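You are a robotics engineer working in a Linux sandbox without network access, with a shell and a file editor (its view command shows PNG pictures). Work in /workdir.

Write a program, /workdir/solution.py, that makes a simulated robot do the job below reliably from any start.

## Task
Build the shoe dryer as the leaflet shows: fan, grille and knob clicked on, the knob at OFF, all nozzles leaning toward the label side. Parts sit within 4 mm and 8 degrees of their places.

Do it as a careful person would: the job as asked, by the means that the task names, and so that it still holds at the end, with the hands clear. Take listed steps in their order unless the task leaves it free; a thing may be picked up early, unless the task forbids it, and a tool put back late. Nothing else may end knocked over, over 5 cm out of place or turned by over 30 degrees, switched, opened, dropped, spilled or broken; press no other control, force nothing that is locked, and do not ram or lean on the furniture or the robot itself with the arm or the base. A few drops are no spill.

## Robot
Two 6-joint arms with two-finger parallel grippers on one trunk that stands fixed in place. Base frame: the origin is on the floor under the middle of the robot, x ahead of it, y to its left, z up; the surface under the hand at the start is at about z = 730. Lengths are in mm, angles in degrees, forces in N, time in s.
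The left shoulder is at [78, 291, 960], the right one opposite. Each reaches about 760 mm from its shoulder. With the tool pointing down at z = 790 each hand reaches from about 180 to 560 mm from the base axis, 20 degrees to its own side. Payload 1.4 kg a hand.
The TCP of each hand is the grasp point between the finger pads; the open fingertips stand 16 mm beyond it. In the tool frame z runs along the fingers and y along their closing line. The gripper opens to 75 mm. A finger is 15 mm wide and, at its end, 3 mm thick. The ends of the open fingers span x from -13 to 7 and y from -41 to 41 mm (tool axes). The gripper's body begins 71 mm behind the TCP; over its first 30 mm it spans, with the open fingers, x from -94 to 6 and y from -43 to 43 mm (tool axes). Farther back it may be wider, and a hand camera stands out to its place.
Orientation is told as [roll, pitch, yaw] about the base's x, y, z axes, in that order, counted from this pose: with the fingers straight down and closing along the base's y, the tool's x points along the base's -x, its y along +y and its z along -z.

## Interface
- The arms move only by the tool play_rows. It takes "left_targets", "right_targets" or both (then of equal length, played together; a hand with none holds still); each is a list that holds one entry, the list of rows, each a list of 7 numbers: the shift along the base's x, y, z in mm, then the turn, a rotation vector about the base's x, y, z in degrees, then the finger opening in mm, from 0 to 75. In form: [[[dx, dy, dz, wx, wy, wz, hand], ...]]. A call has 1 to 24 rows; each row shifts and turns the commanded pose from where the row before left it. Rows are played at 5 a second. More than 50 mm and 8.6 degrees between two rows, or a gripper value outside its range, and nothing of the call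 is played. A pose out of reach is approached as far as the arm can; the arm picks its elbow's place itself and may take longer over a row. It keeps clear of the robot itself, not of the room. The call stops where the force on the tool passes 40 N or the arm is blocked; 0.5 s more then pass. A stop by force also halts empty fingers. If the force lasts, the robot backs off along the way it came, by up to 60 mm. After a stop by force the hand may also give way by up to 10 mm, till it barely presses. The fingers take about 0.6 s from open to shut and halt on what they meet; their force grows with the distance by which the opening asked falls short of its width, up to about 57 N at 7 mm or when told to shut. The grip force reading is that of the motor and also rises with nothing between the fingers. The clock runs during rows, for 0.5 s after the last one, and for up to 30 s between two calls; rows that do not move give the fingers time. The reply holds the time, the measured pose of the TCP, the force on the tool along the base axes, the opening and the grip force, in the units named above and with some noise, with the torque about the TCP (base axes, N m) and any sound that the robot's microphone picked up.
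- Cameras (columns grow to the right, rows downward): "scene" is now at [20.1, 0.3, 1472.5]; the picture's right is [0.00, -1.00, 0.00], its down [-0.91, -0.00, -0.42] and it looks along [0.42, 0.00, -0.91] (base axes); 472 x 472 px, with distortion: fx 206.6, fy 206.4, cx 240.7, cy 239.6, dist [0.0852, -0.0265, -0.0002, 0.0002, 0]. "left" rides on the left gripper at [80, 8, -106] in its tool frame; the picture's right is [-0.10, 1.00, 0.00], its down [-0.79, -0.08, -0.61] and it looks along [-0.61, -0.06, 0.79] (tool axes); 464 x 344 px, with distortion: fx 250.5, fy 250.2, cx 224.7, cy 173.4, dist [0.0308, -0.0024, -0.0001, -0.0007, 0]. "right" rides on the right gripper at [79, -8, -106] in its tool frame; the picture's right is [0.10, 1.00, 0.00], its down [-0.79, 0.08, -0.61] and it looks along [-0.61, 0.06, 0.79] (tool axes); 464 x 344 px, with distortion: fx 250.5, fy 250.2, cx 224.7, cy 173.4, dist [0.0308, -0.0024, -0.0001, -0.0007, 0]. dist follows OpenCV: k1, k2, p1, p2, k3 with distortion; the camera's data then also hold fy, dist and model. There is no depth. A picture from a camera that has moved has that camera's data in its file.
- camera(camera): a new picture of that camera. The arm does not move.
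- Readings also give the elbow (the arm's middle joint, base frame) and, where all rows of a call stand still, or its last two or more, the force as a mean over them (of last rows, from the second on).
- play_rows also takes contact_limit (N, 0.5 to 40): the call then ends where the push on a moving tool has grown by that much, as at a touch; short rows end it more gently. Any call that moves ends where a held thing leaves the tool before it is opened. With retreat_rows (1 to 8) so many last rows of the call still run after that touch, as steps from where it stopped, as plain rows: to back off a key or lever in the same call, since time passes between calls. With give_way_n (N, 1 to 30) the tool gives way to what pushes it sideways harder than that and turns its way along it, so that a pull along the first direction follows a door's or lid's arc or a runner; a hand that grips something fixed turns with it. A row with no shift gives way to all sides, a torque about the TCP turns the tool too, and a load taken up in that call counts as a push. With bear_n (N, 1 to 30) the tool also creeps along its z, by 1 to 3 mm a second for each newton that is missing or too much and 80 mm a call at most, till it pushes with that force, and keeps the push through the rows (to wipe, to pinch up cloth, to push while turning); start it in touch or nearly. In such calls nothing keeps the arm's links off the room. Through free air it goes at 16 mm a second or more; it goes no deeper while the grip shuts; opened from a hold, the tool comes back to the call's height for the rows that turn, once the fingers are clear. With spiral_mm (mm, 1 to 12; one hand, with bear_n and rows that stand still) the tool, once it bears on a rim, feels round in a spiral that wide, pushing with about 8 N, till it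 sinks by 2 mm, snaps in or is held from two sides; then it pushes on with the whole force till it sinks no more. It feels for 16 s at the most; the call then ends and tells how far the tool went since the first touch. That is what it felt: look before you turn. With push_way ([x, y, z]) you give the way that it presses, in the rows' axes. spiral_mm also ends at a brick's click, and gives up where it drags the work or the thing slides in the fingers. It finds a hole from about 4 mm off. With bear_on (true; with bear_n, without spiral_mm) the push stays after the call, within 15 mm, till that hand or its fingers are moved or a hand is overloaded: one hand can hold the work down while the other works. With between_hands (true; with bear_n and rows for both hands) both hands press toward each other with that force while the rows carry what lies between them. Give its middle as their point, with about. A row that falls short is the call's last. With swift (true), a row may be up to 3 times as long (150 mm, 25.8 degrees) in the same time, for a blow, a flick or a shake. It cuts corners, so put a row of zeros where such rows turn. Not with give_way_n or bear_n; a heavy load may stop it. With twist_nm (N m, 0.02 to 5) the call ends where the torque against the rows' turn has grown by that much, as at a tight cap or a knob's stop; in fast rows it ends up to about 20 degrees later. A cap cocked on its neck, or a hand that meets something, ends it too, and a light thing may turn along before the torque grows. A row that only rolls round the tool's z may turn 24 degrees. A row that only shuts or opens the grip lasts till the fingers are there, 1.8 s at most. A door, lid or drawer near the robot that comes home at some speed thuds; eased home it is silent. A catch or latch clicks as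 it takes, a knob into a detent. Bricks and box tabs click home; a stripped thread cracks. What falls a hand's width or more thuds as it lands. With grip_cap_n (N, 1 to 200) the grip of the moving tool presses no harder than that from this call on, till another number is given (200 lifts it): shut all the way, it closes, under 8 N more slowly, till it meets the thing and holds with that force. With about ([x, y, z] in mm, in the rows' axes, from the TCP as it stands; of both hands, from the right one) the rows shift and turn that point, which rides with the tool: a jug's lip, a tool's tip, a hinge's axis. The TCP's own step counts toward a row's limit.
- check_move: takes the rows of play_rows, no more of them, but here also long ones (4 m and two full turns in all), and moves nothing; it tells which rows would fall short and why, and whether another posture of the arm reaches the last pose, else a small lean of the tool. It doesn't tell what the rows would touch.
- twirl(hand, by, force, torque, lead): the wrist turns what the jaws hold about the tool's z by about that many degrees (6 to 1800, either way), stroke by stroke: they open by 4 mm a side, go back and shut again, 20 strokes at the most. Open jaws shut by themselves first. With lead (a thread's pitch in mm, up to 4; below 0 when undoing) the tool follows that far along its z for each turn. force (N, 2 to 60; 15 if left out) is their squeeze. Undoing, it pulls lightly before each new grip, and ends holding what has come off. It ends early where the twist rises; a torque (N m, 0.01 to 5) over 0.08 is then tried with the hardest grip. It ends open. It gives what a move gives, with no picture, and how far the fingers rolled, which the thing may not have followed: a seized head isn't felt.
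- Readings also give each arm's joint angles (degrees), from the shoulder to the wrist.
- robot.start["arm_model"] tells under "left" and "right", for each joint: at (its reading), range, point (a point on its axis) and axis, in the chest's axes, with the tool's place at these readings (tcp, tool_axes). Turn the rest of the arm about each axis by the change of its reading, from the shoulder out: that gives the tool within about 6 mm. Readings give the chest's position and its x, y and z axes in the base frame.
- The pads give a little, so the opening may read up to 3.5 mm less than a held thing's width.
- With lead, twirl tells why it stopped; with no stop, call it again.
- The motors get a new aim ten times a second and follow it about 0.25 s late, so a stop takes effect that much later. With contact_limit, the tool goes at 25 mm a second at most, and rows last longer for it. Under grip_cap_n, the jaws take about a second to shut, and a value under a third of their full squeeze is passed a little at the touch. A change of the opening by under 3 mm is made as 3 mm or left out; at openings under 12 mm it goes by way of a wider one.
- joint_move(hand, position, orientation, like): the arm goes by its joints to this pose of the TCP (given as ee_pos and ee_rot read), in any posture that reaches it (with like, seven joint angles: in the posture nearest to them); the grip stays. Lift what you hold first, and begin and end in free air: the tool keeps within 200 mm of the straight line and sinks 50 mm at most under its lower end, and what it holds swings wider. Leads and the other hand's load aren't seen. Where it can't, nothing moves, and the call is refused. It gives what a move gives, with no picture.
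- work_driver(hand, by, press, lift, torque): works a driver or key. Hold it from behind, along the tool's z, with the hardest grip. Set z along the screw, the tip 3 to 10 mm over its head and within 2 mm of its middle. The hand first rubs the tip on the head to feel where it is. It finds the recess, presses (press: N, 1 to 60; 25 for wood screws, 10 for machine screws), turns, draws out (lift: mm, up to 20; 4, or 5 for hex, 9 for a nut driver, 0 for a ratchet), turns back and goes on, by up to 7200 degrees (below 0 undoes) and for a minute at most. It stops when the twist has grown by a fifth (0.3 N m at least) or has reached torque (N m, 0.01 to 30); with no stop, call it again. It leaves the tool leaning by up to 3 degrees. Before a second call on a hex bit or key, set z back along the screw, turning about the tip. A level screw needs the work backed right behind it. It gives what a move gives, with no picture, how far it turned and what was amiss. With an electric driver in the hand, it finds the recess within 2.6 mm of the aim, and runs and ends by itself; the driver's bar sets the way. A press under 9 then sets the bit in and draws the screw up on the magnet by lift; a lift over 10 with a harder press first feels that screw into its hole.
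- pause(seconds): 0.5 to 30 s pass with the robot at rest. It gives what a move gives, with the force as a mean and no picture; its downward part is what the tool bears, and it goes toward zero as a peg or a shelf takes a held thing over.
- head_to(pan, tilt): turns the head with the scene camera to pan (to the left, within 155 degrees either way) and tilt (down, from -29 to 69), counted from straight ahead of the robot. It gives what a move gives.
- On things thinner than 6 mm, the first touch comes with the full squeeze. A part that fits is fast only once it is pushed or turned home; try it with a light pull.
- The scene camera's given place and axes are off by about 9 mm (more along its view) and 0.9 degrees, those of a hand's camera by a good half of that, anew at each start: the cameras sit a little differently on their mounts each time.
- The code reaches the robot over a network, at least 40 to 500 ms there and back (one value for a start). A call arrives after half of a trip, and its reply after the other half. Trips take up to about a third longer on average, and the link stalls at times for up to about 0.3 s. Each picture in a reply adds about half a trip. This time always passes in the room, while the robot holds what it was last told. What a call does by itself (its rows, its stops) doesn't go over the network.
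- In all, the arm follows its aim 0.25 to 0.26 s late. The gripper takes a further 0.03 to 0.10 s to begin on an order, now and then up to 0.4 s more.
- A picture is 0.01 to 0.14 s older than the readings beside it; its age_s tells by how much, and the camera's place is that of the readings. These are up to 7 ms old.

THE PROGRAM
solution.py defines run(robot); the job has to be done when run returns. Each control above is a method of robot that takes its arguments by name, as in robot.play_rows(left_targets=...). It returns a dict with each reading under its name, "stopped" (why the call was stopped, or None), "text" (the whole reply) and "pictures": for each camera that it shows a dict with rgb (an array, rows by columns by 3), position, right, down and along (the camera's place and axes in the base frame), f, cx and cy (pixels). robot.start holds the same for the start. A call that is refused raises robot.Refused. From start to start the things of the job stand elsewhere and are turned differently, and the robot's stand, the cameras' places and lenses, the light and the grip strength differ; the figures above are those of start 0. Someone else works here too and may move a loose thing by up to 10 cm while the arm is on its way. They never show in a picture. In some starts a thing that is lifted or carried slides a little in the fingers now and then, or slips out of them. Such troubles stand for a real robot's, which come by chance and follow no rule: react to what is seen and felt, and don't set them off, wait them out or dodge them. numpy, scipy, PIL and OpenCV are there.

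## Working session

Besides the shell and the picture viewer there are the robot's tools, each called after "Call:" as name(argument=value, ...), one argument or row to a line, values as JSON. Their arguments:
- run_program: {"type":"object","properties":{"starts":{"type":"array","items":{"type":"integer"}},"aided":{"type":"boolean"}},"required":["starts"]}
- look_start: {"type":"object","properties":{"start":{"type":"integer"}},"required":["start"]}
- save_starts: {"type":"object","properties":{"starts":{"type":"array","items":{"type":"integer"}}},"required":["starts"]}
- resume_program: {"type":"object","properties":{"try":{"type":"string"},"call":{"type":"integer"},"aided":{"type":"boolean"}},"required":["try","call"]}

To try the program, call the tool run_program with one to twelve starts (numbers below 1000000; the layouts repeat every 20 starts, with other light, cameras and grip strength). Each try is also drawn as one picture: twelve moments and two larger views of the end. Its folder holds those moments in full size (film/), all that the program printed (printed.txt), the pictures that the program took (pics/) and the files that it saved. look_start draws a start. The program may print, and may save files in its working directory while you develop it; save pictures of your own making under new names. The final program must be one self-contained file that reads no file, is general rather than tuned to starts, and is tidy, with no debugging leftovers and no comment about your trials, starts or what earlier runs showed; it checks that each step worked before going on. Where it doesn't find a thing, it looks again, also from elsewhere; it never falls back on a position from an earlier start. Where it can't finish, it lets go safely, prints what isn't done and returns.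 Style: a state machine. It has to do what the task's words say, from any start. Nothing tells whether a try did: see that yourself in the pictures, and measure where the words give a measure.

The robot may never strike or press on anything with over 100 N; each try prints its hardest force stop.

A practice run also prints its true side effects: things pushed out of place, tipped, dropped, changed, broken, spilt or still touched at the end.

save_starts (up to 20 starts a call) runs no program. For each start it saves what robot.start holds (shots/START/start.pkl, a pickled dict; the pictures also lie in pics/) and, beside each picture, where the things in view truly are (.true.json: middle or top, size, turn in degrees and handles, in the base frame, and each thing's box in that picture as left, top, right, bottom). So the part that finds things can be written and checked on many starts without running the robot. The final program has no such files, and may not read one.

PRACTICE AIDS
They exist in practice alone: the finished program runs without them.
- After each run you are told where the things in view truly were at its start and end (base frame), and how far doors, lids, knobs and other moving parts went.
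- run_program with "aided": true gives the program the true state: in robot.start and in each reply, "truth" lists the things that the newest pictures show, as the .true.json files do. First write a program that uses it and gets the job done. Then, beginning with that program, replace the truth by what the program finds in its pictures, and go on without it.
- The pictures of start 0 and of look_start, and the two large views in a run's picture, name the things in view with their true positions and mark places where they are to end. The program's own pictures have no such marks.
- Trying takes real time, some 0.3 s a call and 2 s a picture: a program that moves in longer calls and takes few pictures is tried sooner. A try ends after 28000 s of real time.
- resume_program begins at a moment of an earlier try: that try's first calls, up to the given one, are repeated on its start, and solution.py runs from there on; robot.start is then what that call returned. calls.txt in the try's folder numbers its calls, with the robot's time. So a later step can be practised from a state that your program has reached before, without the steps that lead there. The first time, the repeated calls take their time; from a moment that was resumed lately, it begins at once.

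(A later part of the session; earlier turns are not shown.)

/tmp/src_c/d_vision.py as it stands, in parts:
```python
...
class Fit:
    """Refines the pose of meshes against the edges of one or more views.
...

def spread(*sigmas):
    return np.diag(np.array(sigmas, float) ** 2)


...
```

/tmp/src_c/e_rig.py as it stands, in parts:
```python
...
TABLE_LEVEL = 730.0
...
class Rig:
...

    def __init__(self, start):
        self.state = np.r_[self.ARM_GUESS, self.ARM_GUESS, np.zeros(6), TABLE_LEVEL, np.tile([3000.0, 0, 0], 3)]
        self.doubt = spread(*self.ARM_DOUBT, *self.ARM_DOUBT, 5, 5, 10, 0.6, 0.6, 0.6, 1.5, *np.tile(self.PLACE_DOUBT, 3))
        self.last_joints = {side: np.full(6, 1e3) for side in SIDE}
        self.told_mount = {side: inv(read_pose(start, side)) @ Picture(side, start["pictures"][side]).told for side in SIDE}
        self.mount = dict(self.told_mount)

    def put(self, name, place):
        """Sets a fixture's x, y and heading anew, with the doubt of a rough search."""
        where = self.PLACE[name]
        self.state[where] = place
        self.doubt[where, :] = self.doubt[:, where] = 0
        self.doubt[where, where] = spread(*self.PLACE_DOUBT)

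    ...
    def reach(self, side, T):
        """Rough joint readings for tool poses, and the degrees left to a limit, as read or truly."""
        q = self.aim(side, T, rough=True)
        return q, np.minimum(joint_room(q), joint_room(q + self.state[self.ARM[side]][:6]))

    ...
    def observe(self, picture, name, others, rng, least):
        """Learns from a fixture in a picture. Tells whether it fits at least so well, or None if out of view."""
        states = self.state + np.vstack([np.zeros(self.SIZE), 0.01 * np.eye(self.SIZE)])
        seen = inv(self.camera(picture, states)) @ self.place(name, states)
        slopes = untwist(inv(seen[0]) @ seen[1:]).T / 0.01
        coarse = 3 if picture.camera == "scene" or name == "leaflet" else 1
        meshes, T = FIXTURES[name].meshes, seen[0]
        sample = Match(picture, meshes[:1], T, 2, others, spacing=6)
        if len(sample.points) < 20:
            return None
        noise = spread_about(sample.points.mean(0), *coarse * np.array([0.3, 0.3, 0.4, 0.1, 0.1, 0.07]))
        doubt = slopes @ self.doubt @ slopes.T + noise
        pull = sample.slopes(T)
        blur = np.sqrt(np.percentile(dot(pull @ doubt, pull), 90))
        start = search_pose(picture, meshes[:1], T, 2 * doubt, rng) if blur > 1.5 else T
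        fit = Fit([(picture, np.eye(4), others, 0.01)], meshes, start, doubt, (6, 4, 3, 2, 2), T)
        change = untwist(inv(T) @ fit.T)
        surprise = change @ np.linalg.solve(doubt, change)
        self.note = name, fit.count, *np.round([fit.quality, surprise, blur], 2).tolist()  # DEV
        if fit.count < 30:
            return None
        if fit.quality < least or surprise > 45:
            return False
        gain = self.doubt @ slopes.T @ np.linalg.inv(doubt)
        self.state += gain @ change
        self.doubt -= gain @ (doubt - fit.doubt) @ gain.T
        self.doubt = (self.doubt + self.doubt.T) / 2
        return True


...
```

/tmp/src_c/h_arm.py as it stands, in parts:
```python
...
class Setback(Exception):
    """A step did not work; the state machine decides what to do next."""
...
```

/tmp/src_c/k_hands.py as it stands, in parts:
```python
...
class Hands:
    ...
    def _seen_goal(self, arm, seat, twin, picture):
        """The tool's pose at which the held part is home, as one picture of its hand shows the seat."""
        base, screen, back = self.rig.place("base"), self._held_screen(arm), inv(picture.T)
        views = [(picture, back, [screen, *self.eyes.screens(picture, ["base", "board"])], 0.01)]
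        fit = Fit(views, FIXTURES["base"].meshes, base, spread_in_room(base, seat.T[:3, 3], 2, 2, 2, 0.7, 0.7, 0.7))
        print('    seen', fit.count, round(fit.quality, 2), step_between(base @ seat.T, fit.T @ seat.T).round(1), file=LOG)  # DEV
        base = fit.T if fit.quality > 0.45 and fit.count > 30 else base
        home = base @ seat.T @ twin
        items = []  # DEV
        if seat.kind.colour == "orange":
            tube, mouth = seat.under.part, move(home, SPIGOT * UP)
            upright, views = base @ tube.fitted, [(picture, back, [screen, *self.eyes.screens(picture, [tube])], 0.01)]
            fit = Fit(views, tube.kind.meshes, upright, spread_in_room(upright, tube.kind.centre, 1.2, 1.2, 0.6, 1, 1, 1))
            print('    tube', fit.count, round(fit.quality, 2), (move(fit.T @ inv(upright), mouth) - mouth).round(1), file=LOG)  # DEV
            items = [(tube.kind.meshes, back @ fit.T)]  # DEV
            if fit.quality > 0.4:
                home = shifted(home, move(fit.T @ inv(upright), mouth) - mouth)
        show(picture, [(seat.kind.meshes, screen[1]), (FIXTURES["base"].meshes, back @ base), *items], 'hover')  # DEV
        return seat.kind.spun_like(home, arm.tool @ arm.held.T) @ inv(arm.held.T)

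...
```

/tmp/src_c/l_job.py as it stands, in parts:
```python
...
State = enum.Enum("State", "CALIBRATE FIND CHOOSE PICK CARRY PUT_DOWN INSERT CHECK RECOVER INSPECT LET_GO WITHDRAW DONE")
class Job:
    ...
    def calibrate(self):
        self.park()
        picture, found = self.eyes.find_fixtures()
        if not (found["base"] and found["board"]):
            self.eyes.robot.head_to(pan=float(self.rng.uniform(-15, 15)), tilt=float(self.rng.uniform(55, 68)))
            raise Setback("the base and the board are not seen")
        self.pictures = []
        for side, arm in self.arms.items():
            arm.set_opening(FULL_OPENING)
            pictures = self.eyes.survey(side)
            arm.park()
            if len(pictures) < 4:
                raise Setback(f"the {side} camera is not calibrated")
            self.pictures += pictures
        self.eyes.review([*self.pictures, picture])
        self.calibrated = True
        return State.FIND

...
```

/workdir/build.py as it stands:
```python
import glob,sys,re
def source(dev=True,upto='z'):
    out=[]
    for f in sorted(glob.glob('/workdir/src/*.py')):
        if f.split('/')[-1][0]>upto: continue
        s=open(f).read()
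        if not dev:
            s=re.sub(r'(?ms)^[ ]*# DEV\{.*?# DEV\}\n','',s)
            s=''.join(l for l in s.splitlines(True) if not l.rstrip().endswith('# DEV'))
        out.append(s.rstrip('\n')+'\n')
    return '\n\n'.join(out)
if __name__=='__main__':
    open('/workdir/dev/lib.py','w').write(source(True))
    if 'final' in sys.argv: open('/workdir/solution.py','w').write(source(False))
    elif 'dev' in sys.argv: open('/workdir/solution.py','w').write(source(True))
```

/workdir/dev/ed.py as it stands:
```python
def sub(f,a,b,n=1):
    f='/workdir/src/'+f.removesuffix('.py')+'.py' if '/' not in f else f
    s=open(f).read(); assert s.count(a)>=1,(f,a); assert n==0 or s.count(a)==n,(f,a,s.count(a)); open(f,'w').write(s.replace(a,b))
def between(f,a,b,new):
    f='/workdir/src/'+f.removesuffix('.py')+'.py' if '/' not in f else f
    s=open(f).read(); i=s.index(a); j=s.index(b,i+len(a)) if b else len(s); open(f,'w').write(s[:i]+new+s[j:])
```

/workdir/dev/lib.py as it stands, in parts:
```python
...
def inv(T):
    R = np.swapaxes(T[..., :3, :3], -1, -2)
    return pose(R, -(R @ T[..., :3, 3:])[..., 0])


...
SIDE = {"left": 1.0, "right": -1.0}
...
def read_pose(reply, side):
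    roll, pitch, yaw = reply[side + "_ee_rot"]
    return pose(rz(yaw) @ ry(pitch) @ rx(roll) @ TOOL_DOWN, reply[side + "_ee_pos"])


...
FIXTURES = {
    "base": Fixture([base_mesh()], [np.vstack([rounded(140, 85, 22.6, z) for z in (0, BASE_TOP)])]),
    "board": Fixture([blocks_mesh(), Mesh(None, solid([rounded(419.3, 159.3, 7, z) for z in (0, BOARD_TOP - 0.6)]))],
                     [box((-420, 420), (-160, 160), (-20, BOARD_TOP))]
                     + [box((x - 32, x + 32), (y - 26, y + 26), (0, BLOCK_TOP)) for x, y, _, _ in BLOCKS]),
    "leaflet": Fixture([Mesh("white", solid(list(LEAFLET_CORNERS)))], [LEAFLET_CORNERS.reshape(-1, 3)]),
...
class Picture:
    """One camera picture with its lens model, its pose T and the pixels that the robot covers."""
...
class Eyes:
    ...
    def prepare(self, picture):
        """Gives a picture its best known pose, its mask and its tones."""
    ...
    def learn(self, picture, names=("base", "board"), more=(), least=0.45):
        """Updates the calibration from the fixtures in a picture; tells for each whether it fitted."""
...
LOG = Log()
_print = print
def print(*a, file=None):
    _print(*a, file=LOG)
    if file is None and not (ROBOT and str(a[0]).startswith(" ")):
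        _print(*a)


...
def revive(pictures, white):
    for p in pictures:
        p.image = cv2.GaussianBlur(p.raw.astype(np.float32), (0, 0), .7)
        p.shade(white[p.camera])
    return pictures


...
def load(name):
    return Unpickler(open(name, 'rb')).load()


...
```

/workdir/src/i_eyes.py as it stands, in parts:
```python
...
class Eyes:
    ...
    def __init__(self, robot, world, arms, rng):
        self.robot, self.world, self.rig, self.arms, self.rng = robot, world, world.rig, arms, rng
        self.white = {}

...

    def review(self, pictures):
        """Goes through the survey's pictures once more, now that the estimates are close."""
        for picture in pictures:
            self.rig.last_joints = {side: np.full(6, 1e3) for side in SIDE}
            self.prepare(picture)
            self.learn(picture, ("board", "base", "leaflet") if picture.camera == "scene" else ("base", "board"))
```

```bash
cd /workdir/dev && export OMP_NUM_THREADS=1 OPENBLAS_NUM_THREADS=1 && cat > /tmp/e1.py <<'E'
from ed import *
sub('d_vision.py','''def spread(*sigmas):
''','''def patient_fit(views, meshes, start, doubt, prior=None):
    """A fit that, if it turns out poor, is made anew with a far wider reach."""
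    prior = start if prior is None else prior
    fit = Fit(views, meshes, start, doubt, prior=prior)
    if fit.quality > 0.75:
        return fit
    wide = Fit(views, meshes, start, 16 * doubt, (20, 14, 10, 8, 6, 4, 3, 2), prior)
    again = Fit(views, meshes, wide.T, doubt, (2, 2), prior)
    return again if again.quality > fit.quality + 0.08 and again.count > 0.7 * fit.count else fit


def spread(*sigmas):
''')
sub('e_rig.py','''        fit = Fit([(picture, np.eye(4), others, 0.01)], meshes, start, doubt, (6, 4, 3, 2, 2), T)
''','''        fitter = patient_fit if name == "base" and picture.camera in SIDE else Fit
        fit = fitter([(picture, np.eye(4), others, 0.01)], meshes, start, doubt, prior=T)
''')
sub('k_hands.py','''        fit = Fit(views, FIXTURES["base"].meshes, base, spread_in_room''','''        fit = patient_fit(views, FIXTURES["base"].meshes, base, spread_in_room''')
E
PYTHONPATH=. python3 /tmp/e1.py && cd .. && python3 build.py && cd dev && cat > t110.py <<'E'
from t102 import *
patient=lib.patient_fit
for run in sys.argv[1:]:
    fs=sorted(glob.glob(f'/workdir/runs/{run}/state*.pkl'),key=lambda f:int(re.findall(r'state(\d+)',f)[0]))
    for side in (['right'] if '108' in run else SIDE):
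      for mode in (0,1):
        lib.patient_fit=patient if mode else Fit
        job=load(fs[0]); r=job.rig; revive(job.pictures,job.eyes.white)
        w=r.ARM[side]; r.state[w]=r.ARM_GUESS; r.doubt[w,:]=0; r.doubt[:,w]=0; r.doubt[w,w]=spread(*r.ARM_DOUBT)
        ps=[p for p in job.pictures if p.camera==side]
        for p in ps: p.notes=[]
        for k in range(2):
            for p in ps:
                r.last_joints={s:np.full(6,1e3) for s in SIDE}; job.eyes.prepare(p); job.eyes.learn(p)
        a=r.state[w]
        lib._print(run,side,mode,'base',[[n[3]*(1 if n[0] else -1) for n in p.notes if n[1]=='base'] for p in ps[:5]],'board',[[n[3] for n in p.notes if n[1]=='board'][-1:] for p in ps],a[3:6].round(1),a[9].round(1))
E
python3 -u t110.py 060_start108 060_start88 060_start48 057_start94 | cut -c1-260
```

```text
060_start108 right 0 base [[0.5, 0.48], [0.52, 0.69], [0.46, 0.56], [0.61, 0.58], [0.76, 0.75]] board [[0.14], [0.26], [0.6], [0.3], [0.22], [0.74], [], [0.67], [0.66]] [ 0.6 -0.9 -1.4] 1.7
060_start108 right 1 base [[0.73, 0.73], [0.81, 0.81], [0.86, 0.86], [0.85, 0.82], [-0.81, 0.81]] board [[0.53], [0.56], [0.52], [0.56], [0.66], [0.76], [], [0.51], [0.57]] [ 2.5  0.7 -0.3] 0.1
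060_start88 left 0 base [[0.74, 0.74], [0.85, 0.85], [0.87, 0.87], [0.87, 0.87], [0.91, 0.91]] board [[], [0.62], [0.68], [0.67], [0.68], [0.8], [0.71], [], [0.56]] [ 0.4 -1.   2.7] 0.3
060_start88 left 1 base [[0.74, 0.74], [0.85, 0.85], [0.87, 0.87], [0.87, 0.87], [0.91, 0.91]] board [[], [0.62], [0.68], [0.67], [0.68], [0.8], [0.71], [], [0.56]] [ 0.4 -1.   2.7] 0.3
060_start88 right 0 base [[0.84, 0.84], [0.85, 0.85], [0.81, 0.81], [0.84, 0.84], [0.64, -0.37]] board [[0.51], [], [0.61], [0.4], [0.63], [0.7], [0.56], [0.6], [0.58]] [ 2.7  0.6 -0.3] 0.1
060_start88 right 1 base [[0.84, 0.84], [0.85, 0.85], [0.81, 0.8], [0.84, 0.84], [0.79]] board [[0.51], [], [0.57], [0.4], [0.65], [0.75], [0.54], [0.56], [0.6]] [2.4 0.9 0. ] 0.1
060_start48 left 0 base [[0.78, 0.77], [0.8, 0.8], [0.79, 0.81], [0.86, 0.86], [0.9, 0.92]] board [[], [0.55], [0.54], [0.58], [0.77], [0.79], [0.79], [], [0.53]] [ 1.1 -1.   2.6] 0.1
060_start48 left 1 base [[0.78, 0.77], [0.8, 0.8], [0.79, 0.81], [0.86, 0.86], [0.9, 0.92]] board [[], [0.55], [0.54], [0.58], [0.77], [0.79], [0.79], [], [0.53]] [ 1.1 -1.   2.6] 0.1
060_start48 right 0 base [[0.75, 0.75], [0.85, 0.85], [-0.45, 0.73], [0.88, 0.88], []] board [[], [0.46], [0.48], [0.58], [0.53], [0.71], [0.48], [0.55], [0.42]] [ 1.9  0.9 -0.3] 0.0
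060_start48 right 1 base [[0.75, 0.75], [0.85, 0.85], [-0.45, 0.73], [0.88, 0.88], []] board [[], [0.46], [0.48], [0.58], [0.53], [0.71], [0.48], [0.55], [0.42]] [ 1.9  0.9 -0.3] 0.0
057_start94 left 0 base [[0.86, 0.86], [0.89, 0.88], [0.77, 0.77], [0.85, 0.85], [0.93, 0.96]] board [[0.54], [0.6], [0.51], [0.61], [0.7], [0.78], [], [0.73], [0.72]] [-0.5 -0.7 -2.5] 0.2
057_start94 left 1 base [[0.86, 0.86], [0.89, 0.88], [0.77, 0.77], [0.85, 0.85], [0.93, 0.96]] board [[0.54], [0.6], [0.51], [0.61], [0.7], [0.78], [], [0.73], [0.72]] [-0.5 -0.7 -2.5] 0.2
057_start94 right 0 base [[0.81, 0.81], [0.83, 0.83], [0.87, 0.87], [0.76, 0.74], [0.79, 0.79]] board [[0.34], [0.54], [0.7], [], [0.74], [0.61], [], [0.61], [0.67]] [-1.4  1.3 -2.9] 0.2
057_start94 right 1 base [[0.81, 0.81], [0.83, 0.83], [0.87, 0.87], [0.76, 0.74], [0.79, 0.79]] board [[0.34], [0.54], [0.7], [], [0.74], [0.61], [], [0.61], [0.67]] [-1.4  1.3 -2.9] 0.2
```

```bash
cd /workdir/dev && export OMP_NUM_THREADS=1 OPENBLAS_NUM_THREADS=1 && cat > t111.py <<'E'
from t102 import *
out=[]
for run in sorted(os.listdir('../runs')):
    if run[:3] not in ('044','045','047','049','050','055','056','057','060'): continue
    fs=sorted(glob.glob(f'/workdir/runs/{run}/state*.pkl'),key=lambda f:int(re.findall(r'state(\d+)',f)[0]))
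    try: job=load(fs[0])
    except Exception as e: continue
    for side in SIDE:
        q=[[n[3] for n in getattr(p,'notes',[]) if n[1]=='base'] for p in job.pictures if p.camera==side][:4]
        first=[x[0] for x in q if x]; last=[x[-1] for x in q if x]
        if first: out.append((round(float(np.median(last)),2),run,side,first,last))
out.sort()
for o in out[:10]: lib._print(*o)
lib._print(len(out),np.percentile([o[0] for o in out],[10,50,90]))
E
python3 t111.py
```

```text
0.58 060_start108 right [0.49, 0.53, 0.47, 0.61] [0.48, 0.65, 0.56, 0.61]
0.79 060_start48 right [0.75, 0.85, 0.47, 0.88] [0.75, 0.84, 0.41, 0.87]
0.79 060_start92 right [0.8, 0.83, 0.78, 0.77] [0.79, 0.83, 0.79, 0.78]
0.8 044_start26 left [0.81, 0.76, 0.85, 0.72] [0.81, 0.78, 0.86, 0.72]
0.8 044_start37 left [0.86, 0.79, 0.82, 0.72] [0.86, 0.79, 0.82, 0.71]
0.8 057_start92 right [0.79, 0.8, 0.78, 0.78] [0.8, 0.81, 0.79, 0.77]
0.8 060_start108 left [0.75, 0.86, 0.8, 0.79] [0.75, 0.86, 0.8, 0.8]
0.8 060_start48 left [0.77, 0.8, 0.8, 0.85] [0.76, 0.8, 0.8, 0.86]
0.81 044_start30 right [0.75, 0.8, 0.89, 0.81] [0.75, 0.8, 0.88, 0.81]
0.81 045_start34 left [0.89, 0.86, 0.54, 0.78] [0.88, 0.85, 0.54, 0.78]
120 [0.81 0.84 0.88]
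```

```bash
cd /workdir/dev && cat > /tmp/e1.py <<'E'
from ed import *
between('e_rig.py','''    def __init__(self, start):
''','''    def put(self''','''    def __init__(self, start):
        self.told_mount = {side: inv(read_pose(start, side)) @ Picture(side, start["pictures"][side]).told for side in SIDE}
        self.mount = dict(self.told_mount)
        self.forget()

    def forget(self):
        """Goes back to the usual errors, with no fixture found."""
        self.state = np.r_[self.ARM_GUESS, self.ARM_GUESS, np.zeros(6), TABLE_LEVEL, np.tile([3000.0, 0, 0], 3)]
        self.doubt = spread(*self.ARM_DOUBT, *self.ARM_DOUBT, 5, 5, 10, 0.6, 0.6, 0.6, 1.5, *np.tile(self.PLACE_DOUBT, 3))
        self.last_joints = {side: np.full(6, 1e3) for side in SIDE}

''')
between('i_eyes.py','''    def review(self, pictures):
''',None,'''    def review(self, pictures):
        """Goes through the survey's pictures once more, now that the estimates are close.

        Tells whether the base fits well in most of each camera's pictures.
        """
        votes = collections.Counter()
        for picture in pictures:
            self.rig.last_joints = {side: np.full(6, 1e3) for side in SIDE}
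            self.prepare(picture)
            if picture.camera in SIDE:
                votes[picture.camera] += {True: 1, False: -1, None: 0}[self.learn(picture, ["base"], least=0.66)["base"]]
                self.learn(picture, ["board"])
            else:
                self.learn(picture, ("board", "base", "leaflet"))
        print('  votes', dict(votes), file=LOG)  # DEV
        return all(votes[side] > 0 for side in SIDE)
''')
sub('l_job.py','''        self.eyes.review([*self.pictures, picture])
''','''        if not self.eyes.review([*self.pictures, picture]) and self.setbacks < 2:
            self.rig.forget()
            raise Setback("the calibration does not explain the pictures")
''')
E
PYTHONPATH=. python3 /tmp/e1.py && cd .. && grep -n "def park" -A14 src/h_arm.py | cut -d- -f2- ; grep -n "def go_view" -A30 src/h_arm.py | cut -d- -f2- | cut -c1-170; cat > dev/x7.py <<'E'
job.steps = [[job.steps[2][0]]]
job.inspect = lambda: State.LET_GO
job.seats = job.steps[0]
real, first = job.eyes.review, [True]
def once(pictures):
    ok = real(pictures)
    del job.eyes.__dict__['review']
    return False
job.eyes.review = once
job.calibrated = False
job.state = State.CALIBRATE
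try:
    job.calibrate()
except Setback as e:
    print(e); job.setbacks += 1
job.run()
E
echo x7.py > dev/experiment.txt; python3 build.py dev
```

```text
120:    def park(self):
        goal = PARKED * [SIDE[self.side], 1, 1, 1, 1, 1]
        if abs(self.joints - goal).max() > 8:
            self.travel(self.rig.tool(self.side, goal))

    def set_opening(self, opening, rows=2, **options):
        self.opening = float(np.clip(opening, 0, FULL_OPENING))
        self.play(np.zeros((rows, 6)), **options)

    def viewpoints(self, target, distances, dips, count=2500):
        """Random reachable tool poses whose camera shows the target clear of the fingers."""
        uniform = functools.partial(self.rng.uniform, size=count)
        way = rz(uniform(-180, 180)) @ ry(uniform(*dips))
        facing = way @ rx(uniform(-75, 75)) @ np.array([[0, 0, 1], [1, 0, 0], [0, 1, 0.0]]) @ rx(uniform(-19, -11))
        cameras = pose(facing, target - way[..., 0] * uniform(*distances)[:, None])
140:    def go_view(self, target, distances, cost, dips=(35, 88), skip=()):
        """Travels to the free viewpoint that costs least; tells whether there was one."""
        tools, postures, cameras = self.viewpoints(target, distances, dips)
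        solids, sights = self.world.solids(), self.world.solids(skip)
        order = np.argsort(cost(postures, cameras))[:400]
        for chunk in np.split(order, np.arange(16, len(order), 16)) if len(order) else ():
            free = np.minimum(self.world.clearance(self.side, tools[chunk], FULL_OPENING, solids), self.world.headroom(tools[chunk])) > 25
            for i in chunk[free & self.world.in_sight(cameras[chunk, :3, 3], target, sights)][:2]:
                with contextlib.suppress(NoWay):
                    self.travel(tools[i])
                    return True
        return False


class Plunge:
    """Lowers a point of the tool along the upright line through its goal, and pushes there.

    It keeps track of the command, so that the push can be taken back without a jump. The joints are
    soft, the wrist most of all, so each is wound up by just the torque that a straight push needs.
    """

    STIFFNESS = np.radians([80.0, 80.0, 80.0, 10.0, 10.0, 10.0])

    def __init__(self, arm, goal, point):
        self.arm, self.goal, self.point = arm, goal, point
        self.command, self.trim = read_pose(arm.reply, arm.side), self.offset * LEVEL
        self.ordered, self.load, self.clicked = self.height, 0.0, False

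    @property
    def offset(self):
        return move(self.arm.tool, self.point) - move(self.goal, self.point)
```

Call:
run_program(
  starts=[108,48],
)

```text
start 108: the program ran to its end; ended at 598 s after 390 calls; force stops 0; side effects: none; picture: runs/061_start108/film.png
truly, at the start (base frame, mm): white dryer base middle [546.0, -88.0, 775.0], turned -2.0 degrees; blue air filter middle [337.0, 104.0, 747.0], turned -119.0 degrees; short air tube middle [618.0, 182.0, 777.0], turned 126.0 degrees; small orange nozzle middle [407.0, 139.0, 771.0], turned 93.0 degrees; short air tube middle [636.0, -281.0, 777.0], turned -56.0 degrees; small orange nozzle middle [416.0, -287.0, 771.0], turned 110.0 degrees; long air tube middle [672.0, 298.0, 795.0], turned -54.0 degrees; large orange nozzle middle [447.0, 251.0, 780.0], turned -144.0 degrees; long air tube middle [353.0, -377.0, 805.0], turned -98.0 degrees; large orange nozzle middle [479.0, -372.0, 780.0], turned -125.0 degrees; black fan rotor middle [446.0, 364.0, 754.0], turned 133.0 degrees; grey fan grille middle [320.0, -112.0, 749.0], turned 78.0 degrees; black timer knob middle [368.0, -208.0, 748.0], turned -162.0 degrees; brown work board middle [485.0, -52.0, 744.0], turned -91.0 degrees
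truly, at the end (base frame, mm): white dryer base middle [546.0, -88.0, 775.0], turned -2.0 degrees; blue air filter middle [337.0, 104.0, 747.0], turned -119.0 degrees; short air tube middle [617.0, 182.0, 777.0], turned 126.0 degrees; small orange nozzle middle [407.0, 139.0, 771.0], turned 93.0 degrees; short air tube middle [636.0, -281.0, 777.0], turned -56.0 degrees; small orange nozzle middle [416.0, -287.0, 771.0], turned 110.0 degrees; long air tube middle [672.0, 298.0, 795.0], turned -54.0 degrees; large orange nozzle middle [447.0, 251.0, 780.0], turned -144.0 degrees; long air tube middle [353.0, -377.0, 805.0], turned -98.0 degrees; large orange nozzle middle [479.0, -372.0, 780.0], turned -125.0 degrees; black fan rotor middle [446.0, 364.0, 754.0], turned 133.0 degrees; grey fan grille middle [320.0, -112.0, 749.0], turned 78.0 degrees; black timer knob middle [589.0, -131.0, 809.0], turned -4.0 degrees
the calibration does not explain the pictures

start 48: the program ran to its end; ended at 742 s after 432 calls; force stops 0; side effects: none; picture: runs/061_start48/film.png
truly, at the start (base frame, mm): white dryer base middle [546.0, -88.0, 775.0], turned -2.0 degrees; blue air filter middle [337.0, 104.0, 747.0], turned -119.0 degrees; short air tube middle [618.0, 182.0, 777.0], turned 126.0 degrees; small orange nozzle middle [407.0, 139.0, 771.0], turned 93.0 degrees; short air tube middle [636.0, -281.0, 777.0], turned -56.0 degrees; small orange nozzle middle [416.0, -287.0, 771.0], turned 110.0 degrees; long air tube middle [672.0, 298.0, 795.0], turned -54.0 degrees; large orange nozzle middle [447.0, 251.0, 780.0], turned -144.0 degrees; long air tube middle [353.0, -377.0, 805.0], turned -98.0 degrees; large orange nozzle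 middle [479.0, -372.0, 780.0], turned -125.0 degrees; black fan rotor middle [446.0, 364.0, 754.0], turned 133.0 degrees; grey fan grille middle [320.0, -112.0, 749.0], turned 78.0 degrees; black timer knob middle [368.0, -208.0, 748.0], turned -162.0 degrees; brown work board middle [485.0, -52.0, 744.0], turned -91.0 degrees
truly, at the end (base frame, mm): white dryer base middle [546.0, -88.0, 775.0], turned -2.0 degrees; blue air filter middle [337.0, 104.0, 747.0], turned -119.0 degrees; short air tube middle [617.0, 182.0, 777.0], turned 126.0 degrees; small orange nozzle middle [407.0, 139.0, 771.0], turned 93.0 degrees; short air tube middle [636.0, -281.0, 777.0], turned -56.0 degrees; small orange nozzle middle [416.0, -287.0, 771.0], turned 110.0 degrees; long air tube middle [672.0, 298.0, 795.0], turned -54.0 degrees; large orange nozzle middle [447.0, 251.0, 780.0], turned -144.0 degrees; long air tube middle [353.0, -377.0, 805.0], turned -98.0 degrees; large orange nozzle middle [479.0, -372.0, 780.0], turned -125.0 degrees; black fan rotor middle [446.0, 364.0, 754.0], turned 133.0 degrees; grey fan grille middle [320.0, -112.0, 749.0], turned 78.0 degrees; black timer knob middle [589.0, -131.0, 809.0], turned -1.0 degrees
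the calibration does not explain the pictures
```

```bash
cd /workdir && grep -a "votes\|toward" runs/061*/log.txt | cut -c1-110; : > dev/experiment.txt; python3 build.py dev; rm -rf /tmp/src_d; cp -r src /tmp/src_d
```

```text
runs/061_start108/log.txt:  votes {'left': 5, 'right': 2}
runs/061_start108/log.txt:  votes {'left': 5, 'right': 5}
runs/061_start108/log.txt:  votes {'left': 4, 'right': 4}
runs/061_start108/log.txt:    toward [ 0.  -0.   0.4] 34.6 1.0
runs/061_start108/log.txt:    toward [ 0.  -0.   0.3] 34.6 1.0
runs/061_start108/log.txt:    toward [ 0.  -0.   3.1] 56.0 0.7
runs/061_start108/log.txt:    toward [0.  0.  0.2] 56.0 0.7
runs/061_start48/log.txt:  votes {'left': 7, 'right': 8}
runs/061_start48/log.txt:  votes {'left': 5, 'right': 6}
runs/061_start48/log.txt:  votes {'left': 6, 'right': 6}
runs/061_start48/log.txt:    toward [-0.   0.   1.6] 34.6 1.0
runs/061_start48/log.txt:    toward [ 0. -0. -0.] 34.6 1.0
runs/061_start48/log.txt:    toward [-0.  0.  1.] 54.6 0.77
runs/061_start48/log.txt:    toward [ 0.  -0.  -4.8] 55.0 0.75
```

Call:
run_program(
  starts=[111,112,113,114,115,116,128],
)

```text
start 111: the program ran to its end; ended at 1451 s after 1085 calls; force stops 0; side effects: none; picture: runs/062_start111/film.png
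truly, at the start (base frame, mm): white dryer base middle [485.0, -80.0, 775.0], turned -90.0 degrees; blue air filter middle [290.0, -41.0, 747.0], turned 175.0 degrees; short air tube middle [511.0, 158.0, 777.0], turned 15.0 degrees; small orange nozzle middle [444.0, 215.0, 771.0], turned -12.0 degrees; short air tube middle [606.0, -441.0, 767.0], turned 87.0 degrees; small orange nozzle middle [465.0, -299.0, 751.0], turned 66.0 degrees; long air tube middle [588.0, 167.0, 805.0], turned -92.0 degrees; large orange nozzle middle [409.0, 340.0, 770.0], turned 29.0 degrees; long air tube middle [487.0, -489.0, 805.0], turned -13.0 degrees; large orange nozzle middle [482.0, -375.0, 754.0], turned 98.0 degrees; black fan rotor middle [273.0, 87.0, 754.0], turned -137.0 degrees; grey fan grille middle [330.0, -132.0, 749.0], turned -90.0 degrees; black timer knob middle [330.0, -207.0, 748.0], turned -140.0 degrees; brown work board middle [430.0, -80.0, 744.0], turned -90.0 degrees
truly, at the end (base frame, mm): white dryer base middle [485.0, -80.0, 775.0], turned -90.0 degrees; blue air filter middle [448.0, -48.0, 807.0], turned 106.0 degrees; short air tube middle [445.0, 29.0, 821.0], turned -90.0 degrees; small orange nozzle middle [435.0, 30.0, 876.0], turned -90.0 degrees; short air tube middle [446.0, -188.0, 821.0], turned 90.0 degrees; small orange nozzle middle [436.0, -188.0, 876.0], turned -91.0 degrees; long air tube middle [530.0, -26.0, 849.0], turned -88.0 degrees; large orange nozzle middle [513.0, -27.0, 940.0], turned -90.0 degrees; long air tube middle [529.0, -135.0, 849.0], turned 89.0 degrees; large orange nozzle middle [512.0, -134.0, 940.0], turned -91.0 degrees; grey fan grille middle [447.0, -48.0, 810.0], turned -73.0 degrees; black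 timer knob middle [443.0, -124.0, 809.0], turned -90.0 degrees

start 112: the program ran to its end; ended at 2115 s after 1164 calls; force stops 0; side effects: none; picture: runs/062_start112/film.png
truly, at the start (base frame, mm): white dryer base middle [489.0, -85.0, 775.0], turned -92.0 degrees; blue air filter middle [325.0, 175.0, 747.0], turned 53.0 degrees; short air tube middle [562.0, 169.0, 777.0], turned 110.0 degrees; small orange nozzle middle [471.0, 141.0, 771.0], turned 169.0 degrees; short air tube middle [572.0, -297.0, 777.0], turned -116.0 degrees; small orange nozzle middle [462.0, -332.0, 771.0], turned 27.0 degrees; long air tube middle [595.0, 279.0, 805.0], turned 178.0 degrees; large orange nozzle middle [365.0, 263.0, 780.0], turned 148.0 degrees; long air tube middle [569.0, -477.0, 805.0], turned -163.0 degrees; large orange nozzle middle [436.0, -469.0, 780.0], turned -44.0 degrees; black fan rotor middle [318.0, 60.0, 754.0], turned 126.0 degrees; grey fan grille middle [296.0, -150.0, 749.0], turned -91.0 degrees; black timer knob middle [262.0, -261.0, 745.0], turned 91.0 degrees; brown work board middle [434.0, -83.0, 744.0], turned -92.0 degrees
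truly, at the end (base frame, mm): white dryer base middle [490.0, -84.0, 775.0], turned -92.0 degrees; blue air filter middle [453.0, -52.0, 807.0], turned 43.0 degrees; short air tube middle [453.0, 25.0, 821.0], turned 88.0 degrees; small orange nozzle middle [444.0, 25.0, 876.0], turned -92.0 degrees; short air tube middle [447.0, -191.0, 821.0], turned -91.0 degrees; small orange nozzle middle [437.0, -190.0, 876.0], turned -92.0 degrees; long air tube middle [537.0, -30.0, 849.0], turned 88.0 degrees; large orange nozzle middle [519.0, -29.0, 940.0], turned -92.0 degrees; long air tube middle [533.0, -140.0, 849.0], turned -92.0 degrees; large orange nozzle middle [516.0, -139.0, 940.0], turned -92.0 degrees; grey fan grille middle [452.0, -51.0, 810.0], turned -93.0 degrees; black timer knob middle [446.0, -127.0, 809.0], turned -91.0 degrees
CHECK: the small nozzle does not sit right

start 113: the program ran to its end; ended at 1615 s after 1242 calls; force stops 10, the hardest at 40 N; side effects: none; picture: runs/062_start113/film.png
truly, at the start (base frame, mm): white dryer base middle [535.0, 20.0, 775.0], turned -90.0 degrees; blue air filter middle [322.0, 147.0, 747.0], turned -35.0 degrees; short air tube middle [698.0, 307.0, 746.0], turned 163.0 degrees; small orange nozzle middle [435.0, 250.0, 775.0], turned -90.0 degrees; short air tube middle [633.0, -219.0, 777.0], turned 106.0 degrees; small orange nozzle middle [512.0, -233.0, 771.0], turned 146.0 degrees; long air tube middle [542.0, 399.0, 805.0], turned 77.0 degrees; large orange nozzle middle [484.0, 456.0, 749.0], turned 168.0 degrees; long air tube middle [582.0, -369.0, 805.0], turned -17.0 degrees; large orange nozzle middle [494.0, -384.0, 780.0], turned 139.0 degrees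; black fan rotor middle [524.0, 264.0, 754.0], turned 116.0 degrees; grey fan grille middle [322.0, -14.0, 749.0], turned 17.0 degrees; black timer knob middle [380.0, -160.0, 748.0], turned -28.0 degrees; brown work board middle [480.0, 20.0, 744.0], turned -90.0 degrees
truly, at the end (base frame, mm): white dryer base middle [535.0, 20.0, 775.0], turned -90.0 degrees; blue air filter middle [498.0, 51.0, 807.0], turned 65.0 degrees; short air tube middle [494.0, 128.0, 821.0], turned -91.0 degrees; small orange nozzle middle [483.0, 127.0, 876.0], turned -90.0 degrees; short air tube middle [495.0, -87.0, 821.0], turned 91.0 degrees; small orange nozzle middle [485.0, -87.0, 876.0], turned -90.0 degrees; long air tube middle [579.0, 75.0, 849.0], turned 92.0 degrees; large orange nozzle middle [562.0, 76.0, 940.0], turned -90.0 degrees; long air tube middle [580.0, -35.0, 849.0], turned 87.0 degrees; large orange nozzle middle [563.0, -35.0, 940.0], turned -90.0 degrees; grey fan grille middle [497.0, 52.0, 810.0], turned 33.0 degrees; black timer knob middle [493.0, -24.0, 809.0], turned -90.0 degrees
PUT_DOWN: the large nozzle is not where it was

start 114: the program ran to its end; ended at 1518 s after 955 calls; force stops 0; side effects: none; picture: runs/062_start114/film.png
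truly, at the start (base frame, mm): white dryer base middle [485.0, -130.0, 775.0], turned -90.0 degrees; blue air filter middle [263.0, -98.0, 745.0], turned -180.0 degrees; short air tube middle [570.0, 246.0, 777.0], turned -1.0 degrees; small orange nozzle middle [455.0, 118.0, 771.0], turned -32.0 degrees; short air tube middle [497.0, -370.0, 777.0], turned 49.0 degrees; small orange nozzle middle [385.0, -360.0, 775.0], turned -90.0 degrees; long air tube middle [539.0, 128.0, 805.0], turned 78.0 degrees; large orange nozzle middle [416.0, 334.0, 744.0], turned -169.0 degrees; long air tube middle [479.0, -536.0, 805.0], turned 3.0 degrees; large orange nozzle middle [466.0, -461.0, 780.0], turned -148.0 degrees; black fan rotor middle [327.0, 192.0, 754.0], turned 115.0 degrees; grey fan grille middle [283.0, -176.0, 749.0], turned -62.0 degrees; black timer knob middle [330.0, -257.0, 748.0], turned -140.0 degrees; brown work board middle [430.0, -130.0, 744.0], turned -90.0 degrees
truly, at the end (base frame, mm): white dryer base middle [486.0, -130.0, 775.0], turned -90.0 degrees; blue air filter middle [448.0, -98.0, 807.0], turned -60.0 degrees; short air tube middle [446.0, -21.0, 821.0], turned -85.0 degrees; small orange nozzle middle [436.0, -21.0, 876.0], turned -89.0 degrees; short air tube middle [445.0, -238.0, 821.0], turned 91.0 degrees; small orange nozzle middle [435.0, -238.0, 876.0], turned -90.0 degrees; long air tube middle [531.0, -75.0, 849.0], turned 90.0 degrees; large orange nozzle middle [514.0, -75.0, 940.0], turned -90.0 degrees; long air tube middle [531.0, -185.0, 849.0], turned 95.0 degrees; large orange nozzle middle [514.0, -185.0, 940.0], turned -89.0 degrees; grey fan grille middle [448.0, -98.0, 810.0], turned -101.0 degrees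; black timer knob middle [443.0, -174.0, 809.0], turned -90.0 degrees

start 115: the program ran to its end; ended at 1686 s after 1068 calls; force stops 0; side effects: none; picture: runs/062_start115/film.png
truly, at the start (base frame, mm): white dryer base middle [435.0, 70.0, 775.0], turned -90.0 degrees; blue air filter middle [208.0, 167.0, 744.0], turned 47.0 degrees; short air tube middle [489.0, 327.0, 777.0], turned 25.0 degrees; small orange nozzle middle [335.0, 300.0, 775.0], turned -90.0 degrees; short air tube middle [570.0, -225.0, 767.0], turned 166.0 degrees; small orange nozzle middle [399.0, -145.0, 771.0], turned 23.0 degrees; long air tube middle [488.0, 455.0, 805.0], turned 77.0 degrees; large orange nozzle middle [281.0, 444.0, 780.0], turned -38.0 degrees; long air tube middle [442.0, -349.0, 805.0], turned 141.0 degrees; large orange nozzle middle [401.0, -240.0, 780.0], turned 17.0 degrees; black fan rotor middle [423.0, 378.0, 754.0], turned -38.0 degrees; grey fan grille middle [240.0, 29.0, 749.0], turned 169.0 degrees; black timer knob middle [269.0, -111.0, 748.0], turned 36.0 degrees; brown work board middle [380.0, 70.0, 744.0], turned -90.0 degrees
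truly, at the end (base frame, mm): white dryer base middle [435.0, 70.0, 775.0], turned -90.0 degrees; blue air filter middle [397.0, 103.0, 807.0], turned -27.0 degrees; short air tube middle [395.0, 178.0, 821.0], turned -90.0 degrees; small orange nozzle middle [385.0, 178.0, 876.0], turned -90.0 degrees; short air tube middle [394.0, -37.0, 821.0], turned -90.0 degrees; small orange nozzle middle [384.0, -37.0, 876.0], turned -90.0 degrees; long air tube middle [481.0, 126.0, 849.0], turned 91.0 degrees; large orange nozzle middle [464.0, 126.0, 940.0], turned -90.0 degrees; long air tube middle [481.0, 16.0, 849.0], turned -89.0 degrees; large orange nozzle middle [465.0, 16.0, 940.0], turned -91.0 degrees; grey fan grille middle [397.0, 102.0, 810.0], turned -162.0 degrees; black timer knob middle [393.0, 26.0, 809.0], turned -90.0 degrees

start 116: the program ran to its end; ended at 1561 s after 1150 calls; force stops 0; side effects: none; picture: runs/062_start116/film.png
truly, at the start (base frame, mm): white dryer base middle [435.0, 20.0, 775.0], turned -90.0 degrees; blue air filter middle [211.0, 257.0, 745.0], turned -43.0 degrees; short air tube middle [473.0, 281.0, 777.0], turned 91.0 degrees; small orange nozzle middle [295.0, 198.0, 771.0], turned -52.0 degrees; short air tube middle [598.0, -298.0, 743.0], turned 94.0 degrees; small orange nozzle middle [427.0, -227.0, 771.0], turned -177.0 degrees; long air tube middle [514.0, 400.0, 805.0], turned 11.0 degrees; large orange nozzle middle [314.0, 313.0, 763.0], turned 153.0 degrees; long air tube middle [465.0, -480.0, 746.0], turned -176.0 degrees; large orange nozzle middle [292.0, -285.0, 757.0], turned -36.0 degrees; black fan rotor middle [399.0, 294.0, 754.0], turned -32.0 degrees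; grey fan grille middle [210.0, -77.0, 747.0], turned 157.0 degrees; black timer knob middle [252.0, -161.0, 748.0], turned 140.0 degrees; brown work board middle [380.0, 20.0, 744.0], turned -90.0 degrees
truly, at the end (base frame, mm): white dryer base middle [435.0, 20.0, 775.0], turned -90.0 degrees; blue air filter middle [398.0, 52.0, 807.0], turned -98.0 degrees; short air tube middle [396.0, 129.0, 821.0], turned 91.0 degrees; small orange nozzle middle [385.0, 129.0, 876.0], turned -91.0 degrees; short air tube middle [394.0, -88.0, 821.0], turned 90.0 degrees; small orange nozzle middle [384.0, -88.0, 876.0], turned -90.0 degrees; long air tube middle [481.0, 75.0, 849.0], turned -91.0 degrees; large orange nozzle middle [464.0, 74.0, 940.0], turned -90.0 degrees; long air tube middle [481.0, -34.0, 849.0], turned 91.0 degrees; large orange nozzle middle [465.0, -34.0, 940.0], turned -90.0 degrees; grey fan grille middle [397.0, 52.0, 810.0], turned 79.0 degrees; black timer knob middle [393.0, -24.0, 809.0], turned -90.0 degrees
INSERT: the base is not where it was

start 128: the program ran to its end; ended at 2183 s after 1290 calls; force stops 0; side effects: none; picture: runs/062_start128/film.png
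truly, at the start (base frame, mm): white dryer base middle [546.0, -87.0, 775.0], turned -2.0 degrees; blue air filter middle [337.0, 104.0, 747.0], turned -119.0 degrees; short air tube middle [617.0, 182.0, 777.0], turned 126.0 degrees; small orange nozzle middle [407.0, 139.0, 771.0], turned 93.0 degrees; short air tube middle [636.0, -281.0, 777.0], turned -56.0 degrees; small orange nozzle middle [416.0, -287.0, 771.0], turned 110.0 degrees; long air tube middle [672.0, 299.0, 795.0], turned -54.0 degrees; large orange nozzle middle [447.0, 251.0, 780.0], turned -144.0 degrees; long air tube middle [353.0, -377.0, 805.0], turned -98.0 degrees; large orange nozzle middle [479.0, -372.0, 780.0], turned -125.0 degrees; black fan rotor middle [446.0, 364.0, 754.0], turned 133.0 degrees; grey fan grille middle [320.0, -112.0, 749.0], turned 78.0 degrees; black timer knob middle [368.0, -208.0, 748.0], turned -162.0 degrees; brown work board middle [485.0, -52.0, 744.0], turned -91.0 degrees
truly, at the end (base frame, mm): white dryer base middle [546.0, -87.0, 775.0], turned -2.0 degrees; blue air filter middle [512.0, -124.0, 807.0], turned -30.0 degrees; short air tube middle [437.0, -122.0, 821.0], turned 173.0 degrees; small orange nozzle middle [437.0, -132.0, 876.0], turned -2.0 degrees; short air tube middle [653.0, -131.0, 821.0], turned 0.0 degrees; small orange nozzle middle [653.0, -142.0, 876.0], turned 0.0 degrees; long air tube middle [493.0, -40.0, 849.0], turned 179.0 degrees; large orange nozzle middle [491.0, -57.0, 940.0], turned -3.0 degrees; long air tube middle [602.0, -44.0, 849.0], turned -2.0 degrees; large orange nozzle middle [603.0, -61.0, 940.0], turned 0.0 degrees; grey fan grille middle [513.0, -124.0, 810.0], turned -1.0 degrees; black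 timer knob middle [588.0, -131.0, 809.0], turned -3.0 degrees
PICK: the long tube is not where it was
```

```bash
cd /workdir; grep -a -n -i "stop" runs/062_start113/log.txt | cut -c1-200 | head -24; grep -n -i "stop" runs/062_start113/calls.txt | head -12 | cut -c1-200; echo; for r in 114 128 113; do echo == $r; grep -a "seated.*tube" runs/062_start$r/log.txt | uniq | cut -c1-100; done
```

```text
568:  stopped right 774.6 stopped in row 3 (right hand): the force on the tool passed its limit 
570:  stopped right 776.4 stopped in row 5 (right hand): the force on the tool passed its limit 
572:  stopped right 778.7 stopped in row 8 (right hand): the force on the tool passed its limit 
574:  stopped right 780.2 stopped in row 5 (right hand): the force on the tool passed its limit 
576:  stopped right 782.3 stopped in row 5 (right hand): the arm was blocked; the commanded pose
578:  stopped right 784.0 stopped in row 5 (right hand): the force on the tool passed its limit 
580:  stopped right 785.4 stopped in row 5 (right hand): the force on the tool passed its limit 
583:  stopped right 788.1 stopped in row 3 (right hand): the force on the tool passed its limit 
585:  stopped right 790.4 stopped in row 8 (right hand): the force on the tool passed its limit 
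587:  stopped right 792.9 stopped in row 10 (right hand): the force on the tool passed its limit
590:  stopped right 795.0 stopped in row 5 (right hand): the arm was blocked; the commanded pose
595:  stopped right 800.0 stopped in row 2 (right hand): the force on the tool passed its limit 

== 114
   seated long tube [0.2 1.3 0.1] [0.3 0.  0.3]
   seated long tube [-0.2  0.3  0.1] [ 0.5 -0.1  1.7]
   seated short tube [-3.2  0.5  0.9] [ 0.2  0.3 -0.6]
   seated short tube [ 0.4 -2.4  1.3] [0.4 0.1 0.6]
== 128
   seated short tube [-0.7 -0.5 -0.1] [-1.6  0.3  0.6]
   seated long tube [-0.2 -0.3 -0.4] [-0.1  0.5  0.2]
   seated long tube [ 0.6 -1.5 -0.2] [-0.2  0.1 -0.5]
   seated short tube [-1.8 -0.  -0.6] [ 0.1 -0.1  0.2]
== 113
   seated long tube [ 0.4 -1.1  0.2] [-0.1 -0.1  0.1]
   seated long tube [-4.1  3.2 -6.9] [-0.9 -0.7  0.2]
   seated long tube [-0.4 -0.7 -0.5] [ 0.2 -0.1  0.1]
   seated short tube [-0.7 -0.3  0.2] [ 0.1 -0.3  0.1]
   seated short tube [-0.7  0.1  0.9] [ 0.6  1.  -0.8]
```

```bash
cd /workdir && sed -n 1,119p src/h_arm.py; sed -n 166,197p src/h_arm.py
```

```text
# ---------------------------------------------------------------- moving an arm


class Setback(Exception):
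    """A step did not work; the state machine decides what to do next."""


class NoWay(Setback):
    """No free path was found."""


PARKED = np.array([42.0, -4.0, 96.0, 70.0, 0.0, 0.0])


class Arm:
    """Moves one arm to true poses, through the calibration and round the obstacles."""

    def __init__(self, robot, world, side, rng):
        self.robot, self.world, self.rig, self.side, self.rng = robot, world, world.rig, side, rng
        self.reply, self.opening = robot.start, FULL_OPENING
        self.held = None

    @property
    def joints(self):
        return inverse(self.side, read_pose(self.reply, self.side))

    @property
    def tool(self):
        return self.rig.tool(self.side, self.joints)

    @property
    def width(self):
        return self.reply[self.side + "_grip_width"]

    @property
    def force(self):
        return np.array(self.reply[self.side + "_ft_force"])

    def play(self, steps, **options):
        """Plays steps of shift and turn at the present opening; tells why they were cut short, if so."""
        rows = [[*map(float, step), float(self.opening)] for step in steps]
        for first in range(0, len(rows), 24):
            self.reply = self.robot.play_rows(**{self.side + "_targets": [rows[first:first + 24]]}, **options)
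            if self.reply["stopped"]:
                print('  stopped', self.side, self.reply["time_s"], self.reply["stopped"][:70])  # DEV
                return self.reply["stopped"]
        return None

    def follow(self, tools, pace, rest=1, **options):
        """Goes through true tool poses in rows of at most pace mm, then rests for some rows."""
        poses = np.concatenate([read_pose(self.reply, self.side)[None], forward(self.side, self.rig.aim(self.side, tools))])
        steps = step_between(poses[:-1], poses[1:])
        marks = np.r_[0, np.cumsum(np.maximum(norm(steps[:, :3]) / pace, norm(steps[:, 3:]) / min(7.5, pace / 3)))]
        at = np.linspace(0, marks[-1], int(marks[-1]) + 2)
        i = np.clip(np.searchsorted(marks, at) - 1, 0, len(steps) - 1)
        poses = stepped(poses[i], steps[i] * ((at - marks[i]) / (np.diff(marks)[i] + 1e-9))[:, None])
        return self.play([*step_between(poses[:-1], poses[1:]), *np.zeros((rest, 6))], **options)

    def creep(self, goal, way=-UP, point=(0, 0, 0), stride=6.0, within=0.8, touch=0.0, give=14.0):
        """Brings a point of the tool to its goal along a way, in short calls that also steer it onto that line.

        Friction makes each reversal of a joint uncertain, so it never backs up and leaves small turns alone.
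        A touch ends it; that is a setback unless it comes within the given distance of the goal.
        """
        spare, wound, bearing = 3, 0.0, -np.inf
        for _ in range(40):
            tool = self.tool
            error = move(goal, point) - move(tool, point)
            ahead, askew = max(error @ way, 0), norm(step_between(tool, goal)[3:]) > 0.8
            across = error - (error @ way) * way
            if ahead < 0.8:
                spare -= 1
                if spare < 0 or (norm(across) < within and not askew):
                    return
            R, advance = (goal if askew else tool)[:3, :3], min(ahead, stride)
            stopped = self.follow(pose(R, move(tool, point) + across + advance * way - R @ point)[None], 10)
            gained = (move(self.tool, point) - move(tool, point)) @ way
            wound += advance - gained
            if gained > 0.75 * advance > 1:
                wound, bearing = 0.0, self.force @ way
            print('      creep', round(float(ahead), 1), across.round(1), step_between(tool, goal)[3:].round(1), round(float(wound), 1), self.force, file=LOG)  # DEV
            if stopped or wound > give or (wound > 2.5 and bearing - self.force @ way > 3.5):
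                if not stopped:
                    self.follow(shifted(self.tool, -wound * way)[None], 10)
                if stopped or ahead - gained > touch:
                    raise Setback("the hand met something")
                return

    def retreat(self, goal, stride=6.0):
        """Draws open fingers straight toward a pose, as far as they go. After a push the joints are slow to turn round."""
        with contextlib.suppress(Setback):
            self.creep(goal, unit((goal - self.tool)[:3, 3]), stride=stride, within=3, give=26)

    def _back_out(self, solids):
        """Draws fingers that are still close beside something straight back from it."""
        tools = self.tool @ pose(p=np.outer(np.arange(0, 61, 5), -UP))
        gaps = self.world.clearance(self.side, tools, self.opening, solids)
        free = np.minimum.accumulate((gaps > gaps[0] - 1.5) & (self.rig.reach(self.side, tools)[1] > -1))
        best = np.where(free, np.minimum(gaps, 10), -np.inf).argmax()
        if gaps[0] < 5 and gaps[best] > gaps[0] + 3:
            print('    back out', gaps.round(), best, file=LOG)  # DEV
            self.retreat(tools[best])

    def travel(self, goal):
        """Goes to a tool pose along a planned path, the last stretch slowly and from a new reading."""
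        load = None if self.held is None else self.held.spheres()
        width = self.opening if self.held is None else self.width
        solids = self.world.solids()
        if self.held is None:
            self._back_out(solids)
        path = plan_path(self.world, self.side, self.joints, self.rig.aim(self.side, goal), width, solids, load, self.rng)
        if path is None:
            raise NoWay("no free path")
        tools = self.rig.tool(self.side, path[1:])
        for stretch, pace in ((tools[:-4], 42 if self.held is None else 30), (tools[-4:], 18)):
            stopped = len(stretch) and self.follow(stretch, pace)
            if stopped:
                raise Setback("a move was stopped: " + str(stopped))

        self.ordered, self.load, self.clicked = self.height, 0.0, False

    @property
    def offset(self):
        return move(self.arm.tool, self.point) - move(self.goal, self.point)

    @property
    def height(self):
        return self.offset[2]

    def _wound(self, offset, force):
        """The command that puts the point at an offset from its goal and pushes there with a force in N."""
        arm = self.arm
        q = arm.rig.aim(arm.side, shifted(self.goal, self.trim + offset))
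        places = move(forward(arm.side, q + np.vstack([np.zeros(6), np.eye(6)])), [self.point])[:, 0]
        return forward(arm.side, q + (places[1:] - places[0]) @ force / np.radians(1000) / self.STIFFNESS)

    def _play(self, commands):
        arm, step = self.arm, step_between(self.command, commands[0])
        lead_in = stepped(self.command, np.linspace(0, 1, 3 + int(norm(step / [8, 8, 8, 2, 2, 2])))[:, None] * step)
        poses = np.array([*lead_in, *commands[1:]])
        stopped = arm.play([*step_between(poses[:-1], poses[1:]), np.zeros(6)])
        self.command = read_pose(arm.reply, arm.side) if stopped else poses[-1]
        self.clicked |= any(sound in str(arm.reply.get("heard")) for sound in ("snap", "click"))
        return stopped

    def order(self, height, force=(0, 0, 0)):
        """Commands a height over the goal, and a further force in N; tells why it was cut short, if so."""
        stopped = self._play([self._wound(height * UP, force)])
        self.ordered, self.load = (self.height, 0.0) if stopped else (height, -force[2])
        print('      order', round(float(height), 1), np.round(force, 1), self.offset.round(1), self.arm.force, self.arm.reply.get("heard") or '', file=LOG)  # DEV
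        return stopped
```

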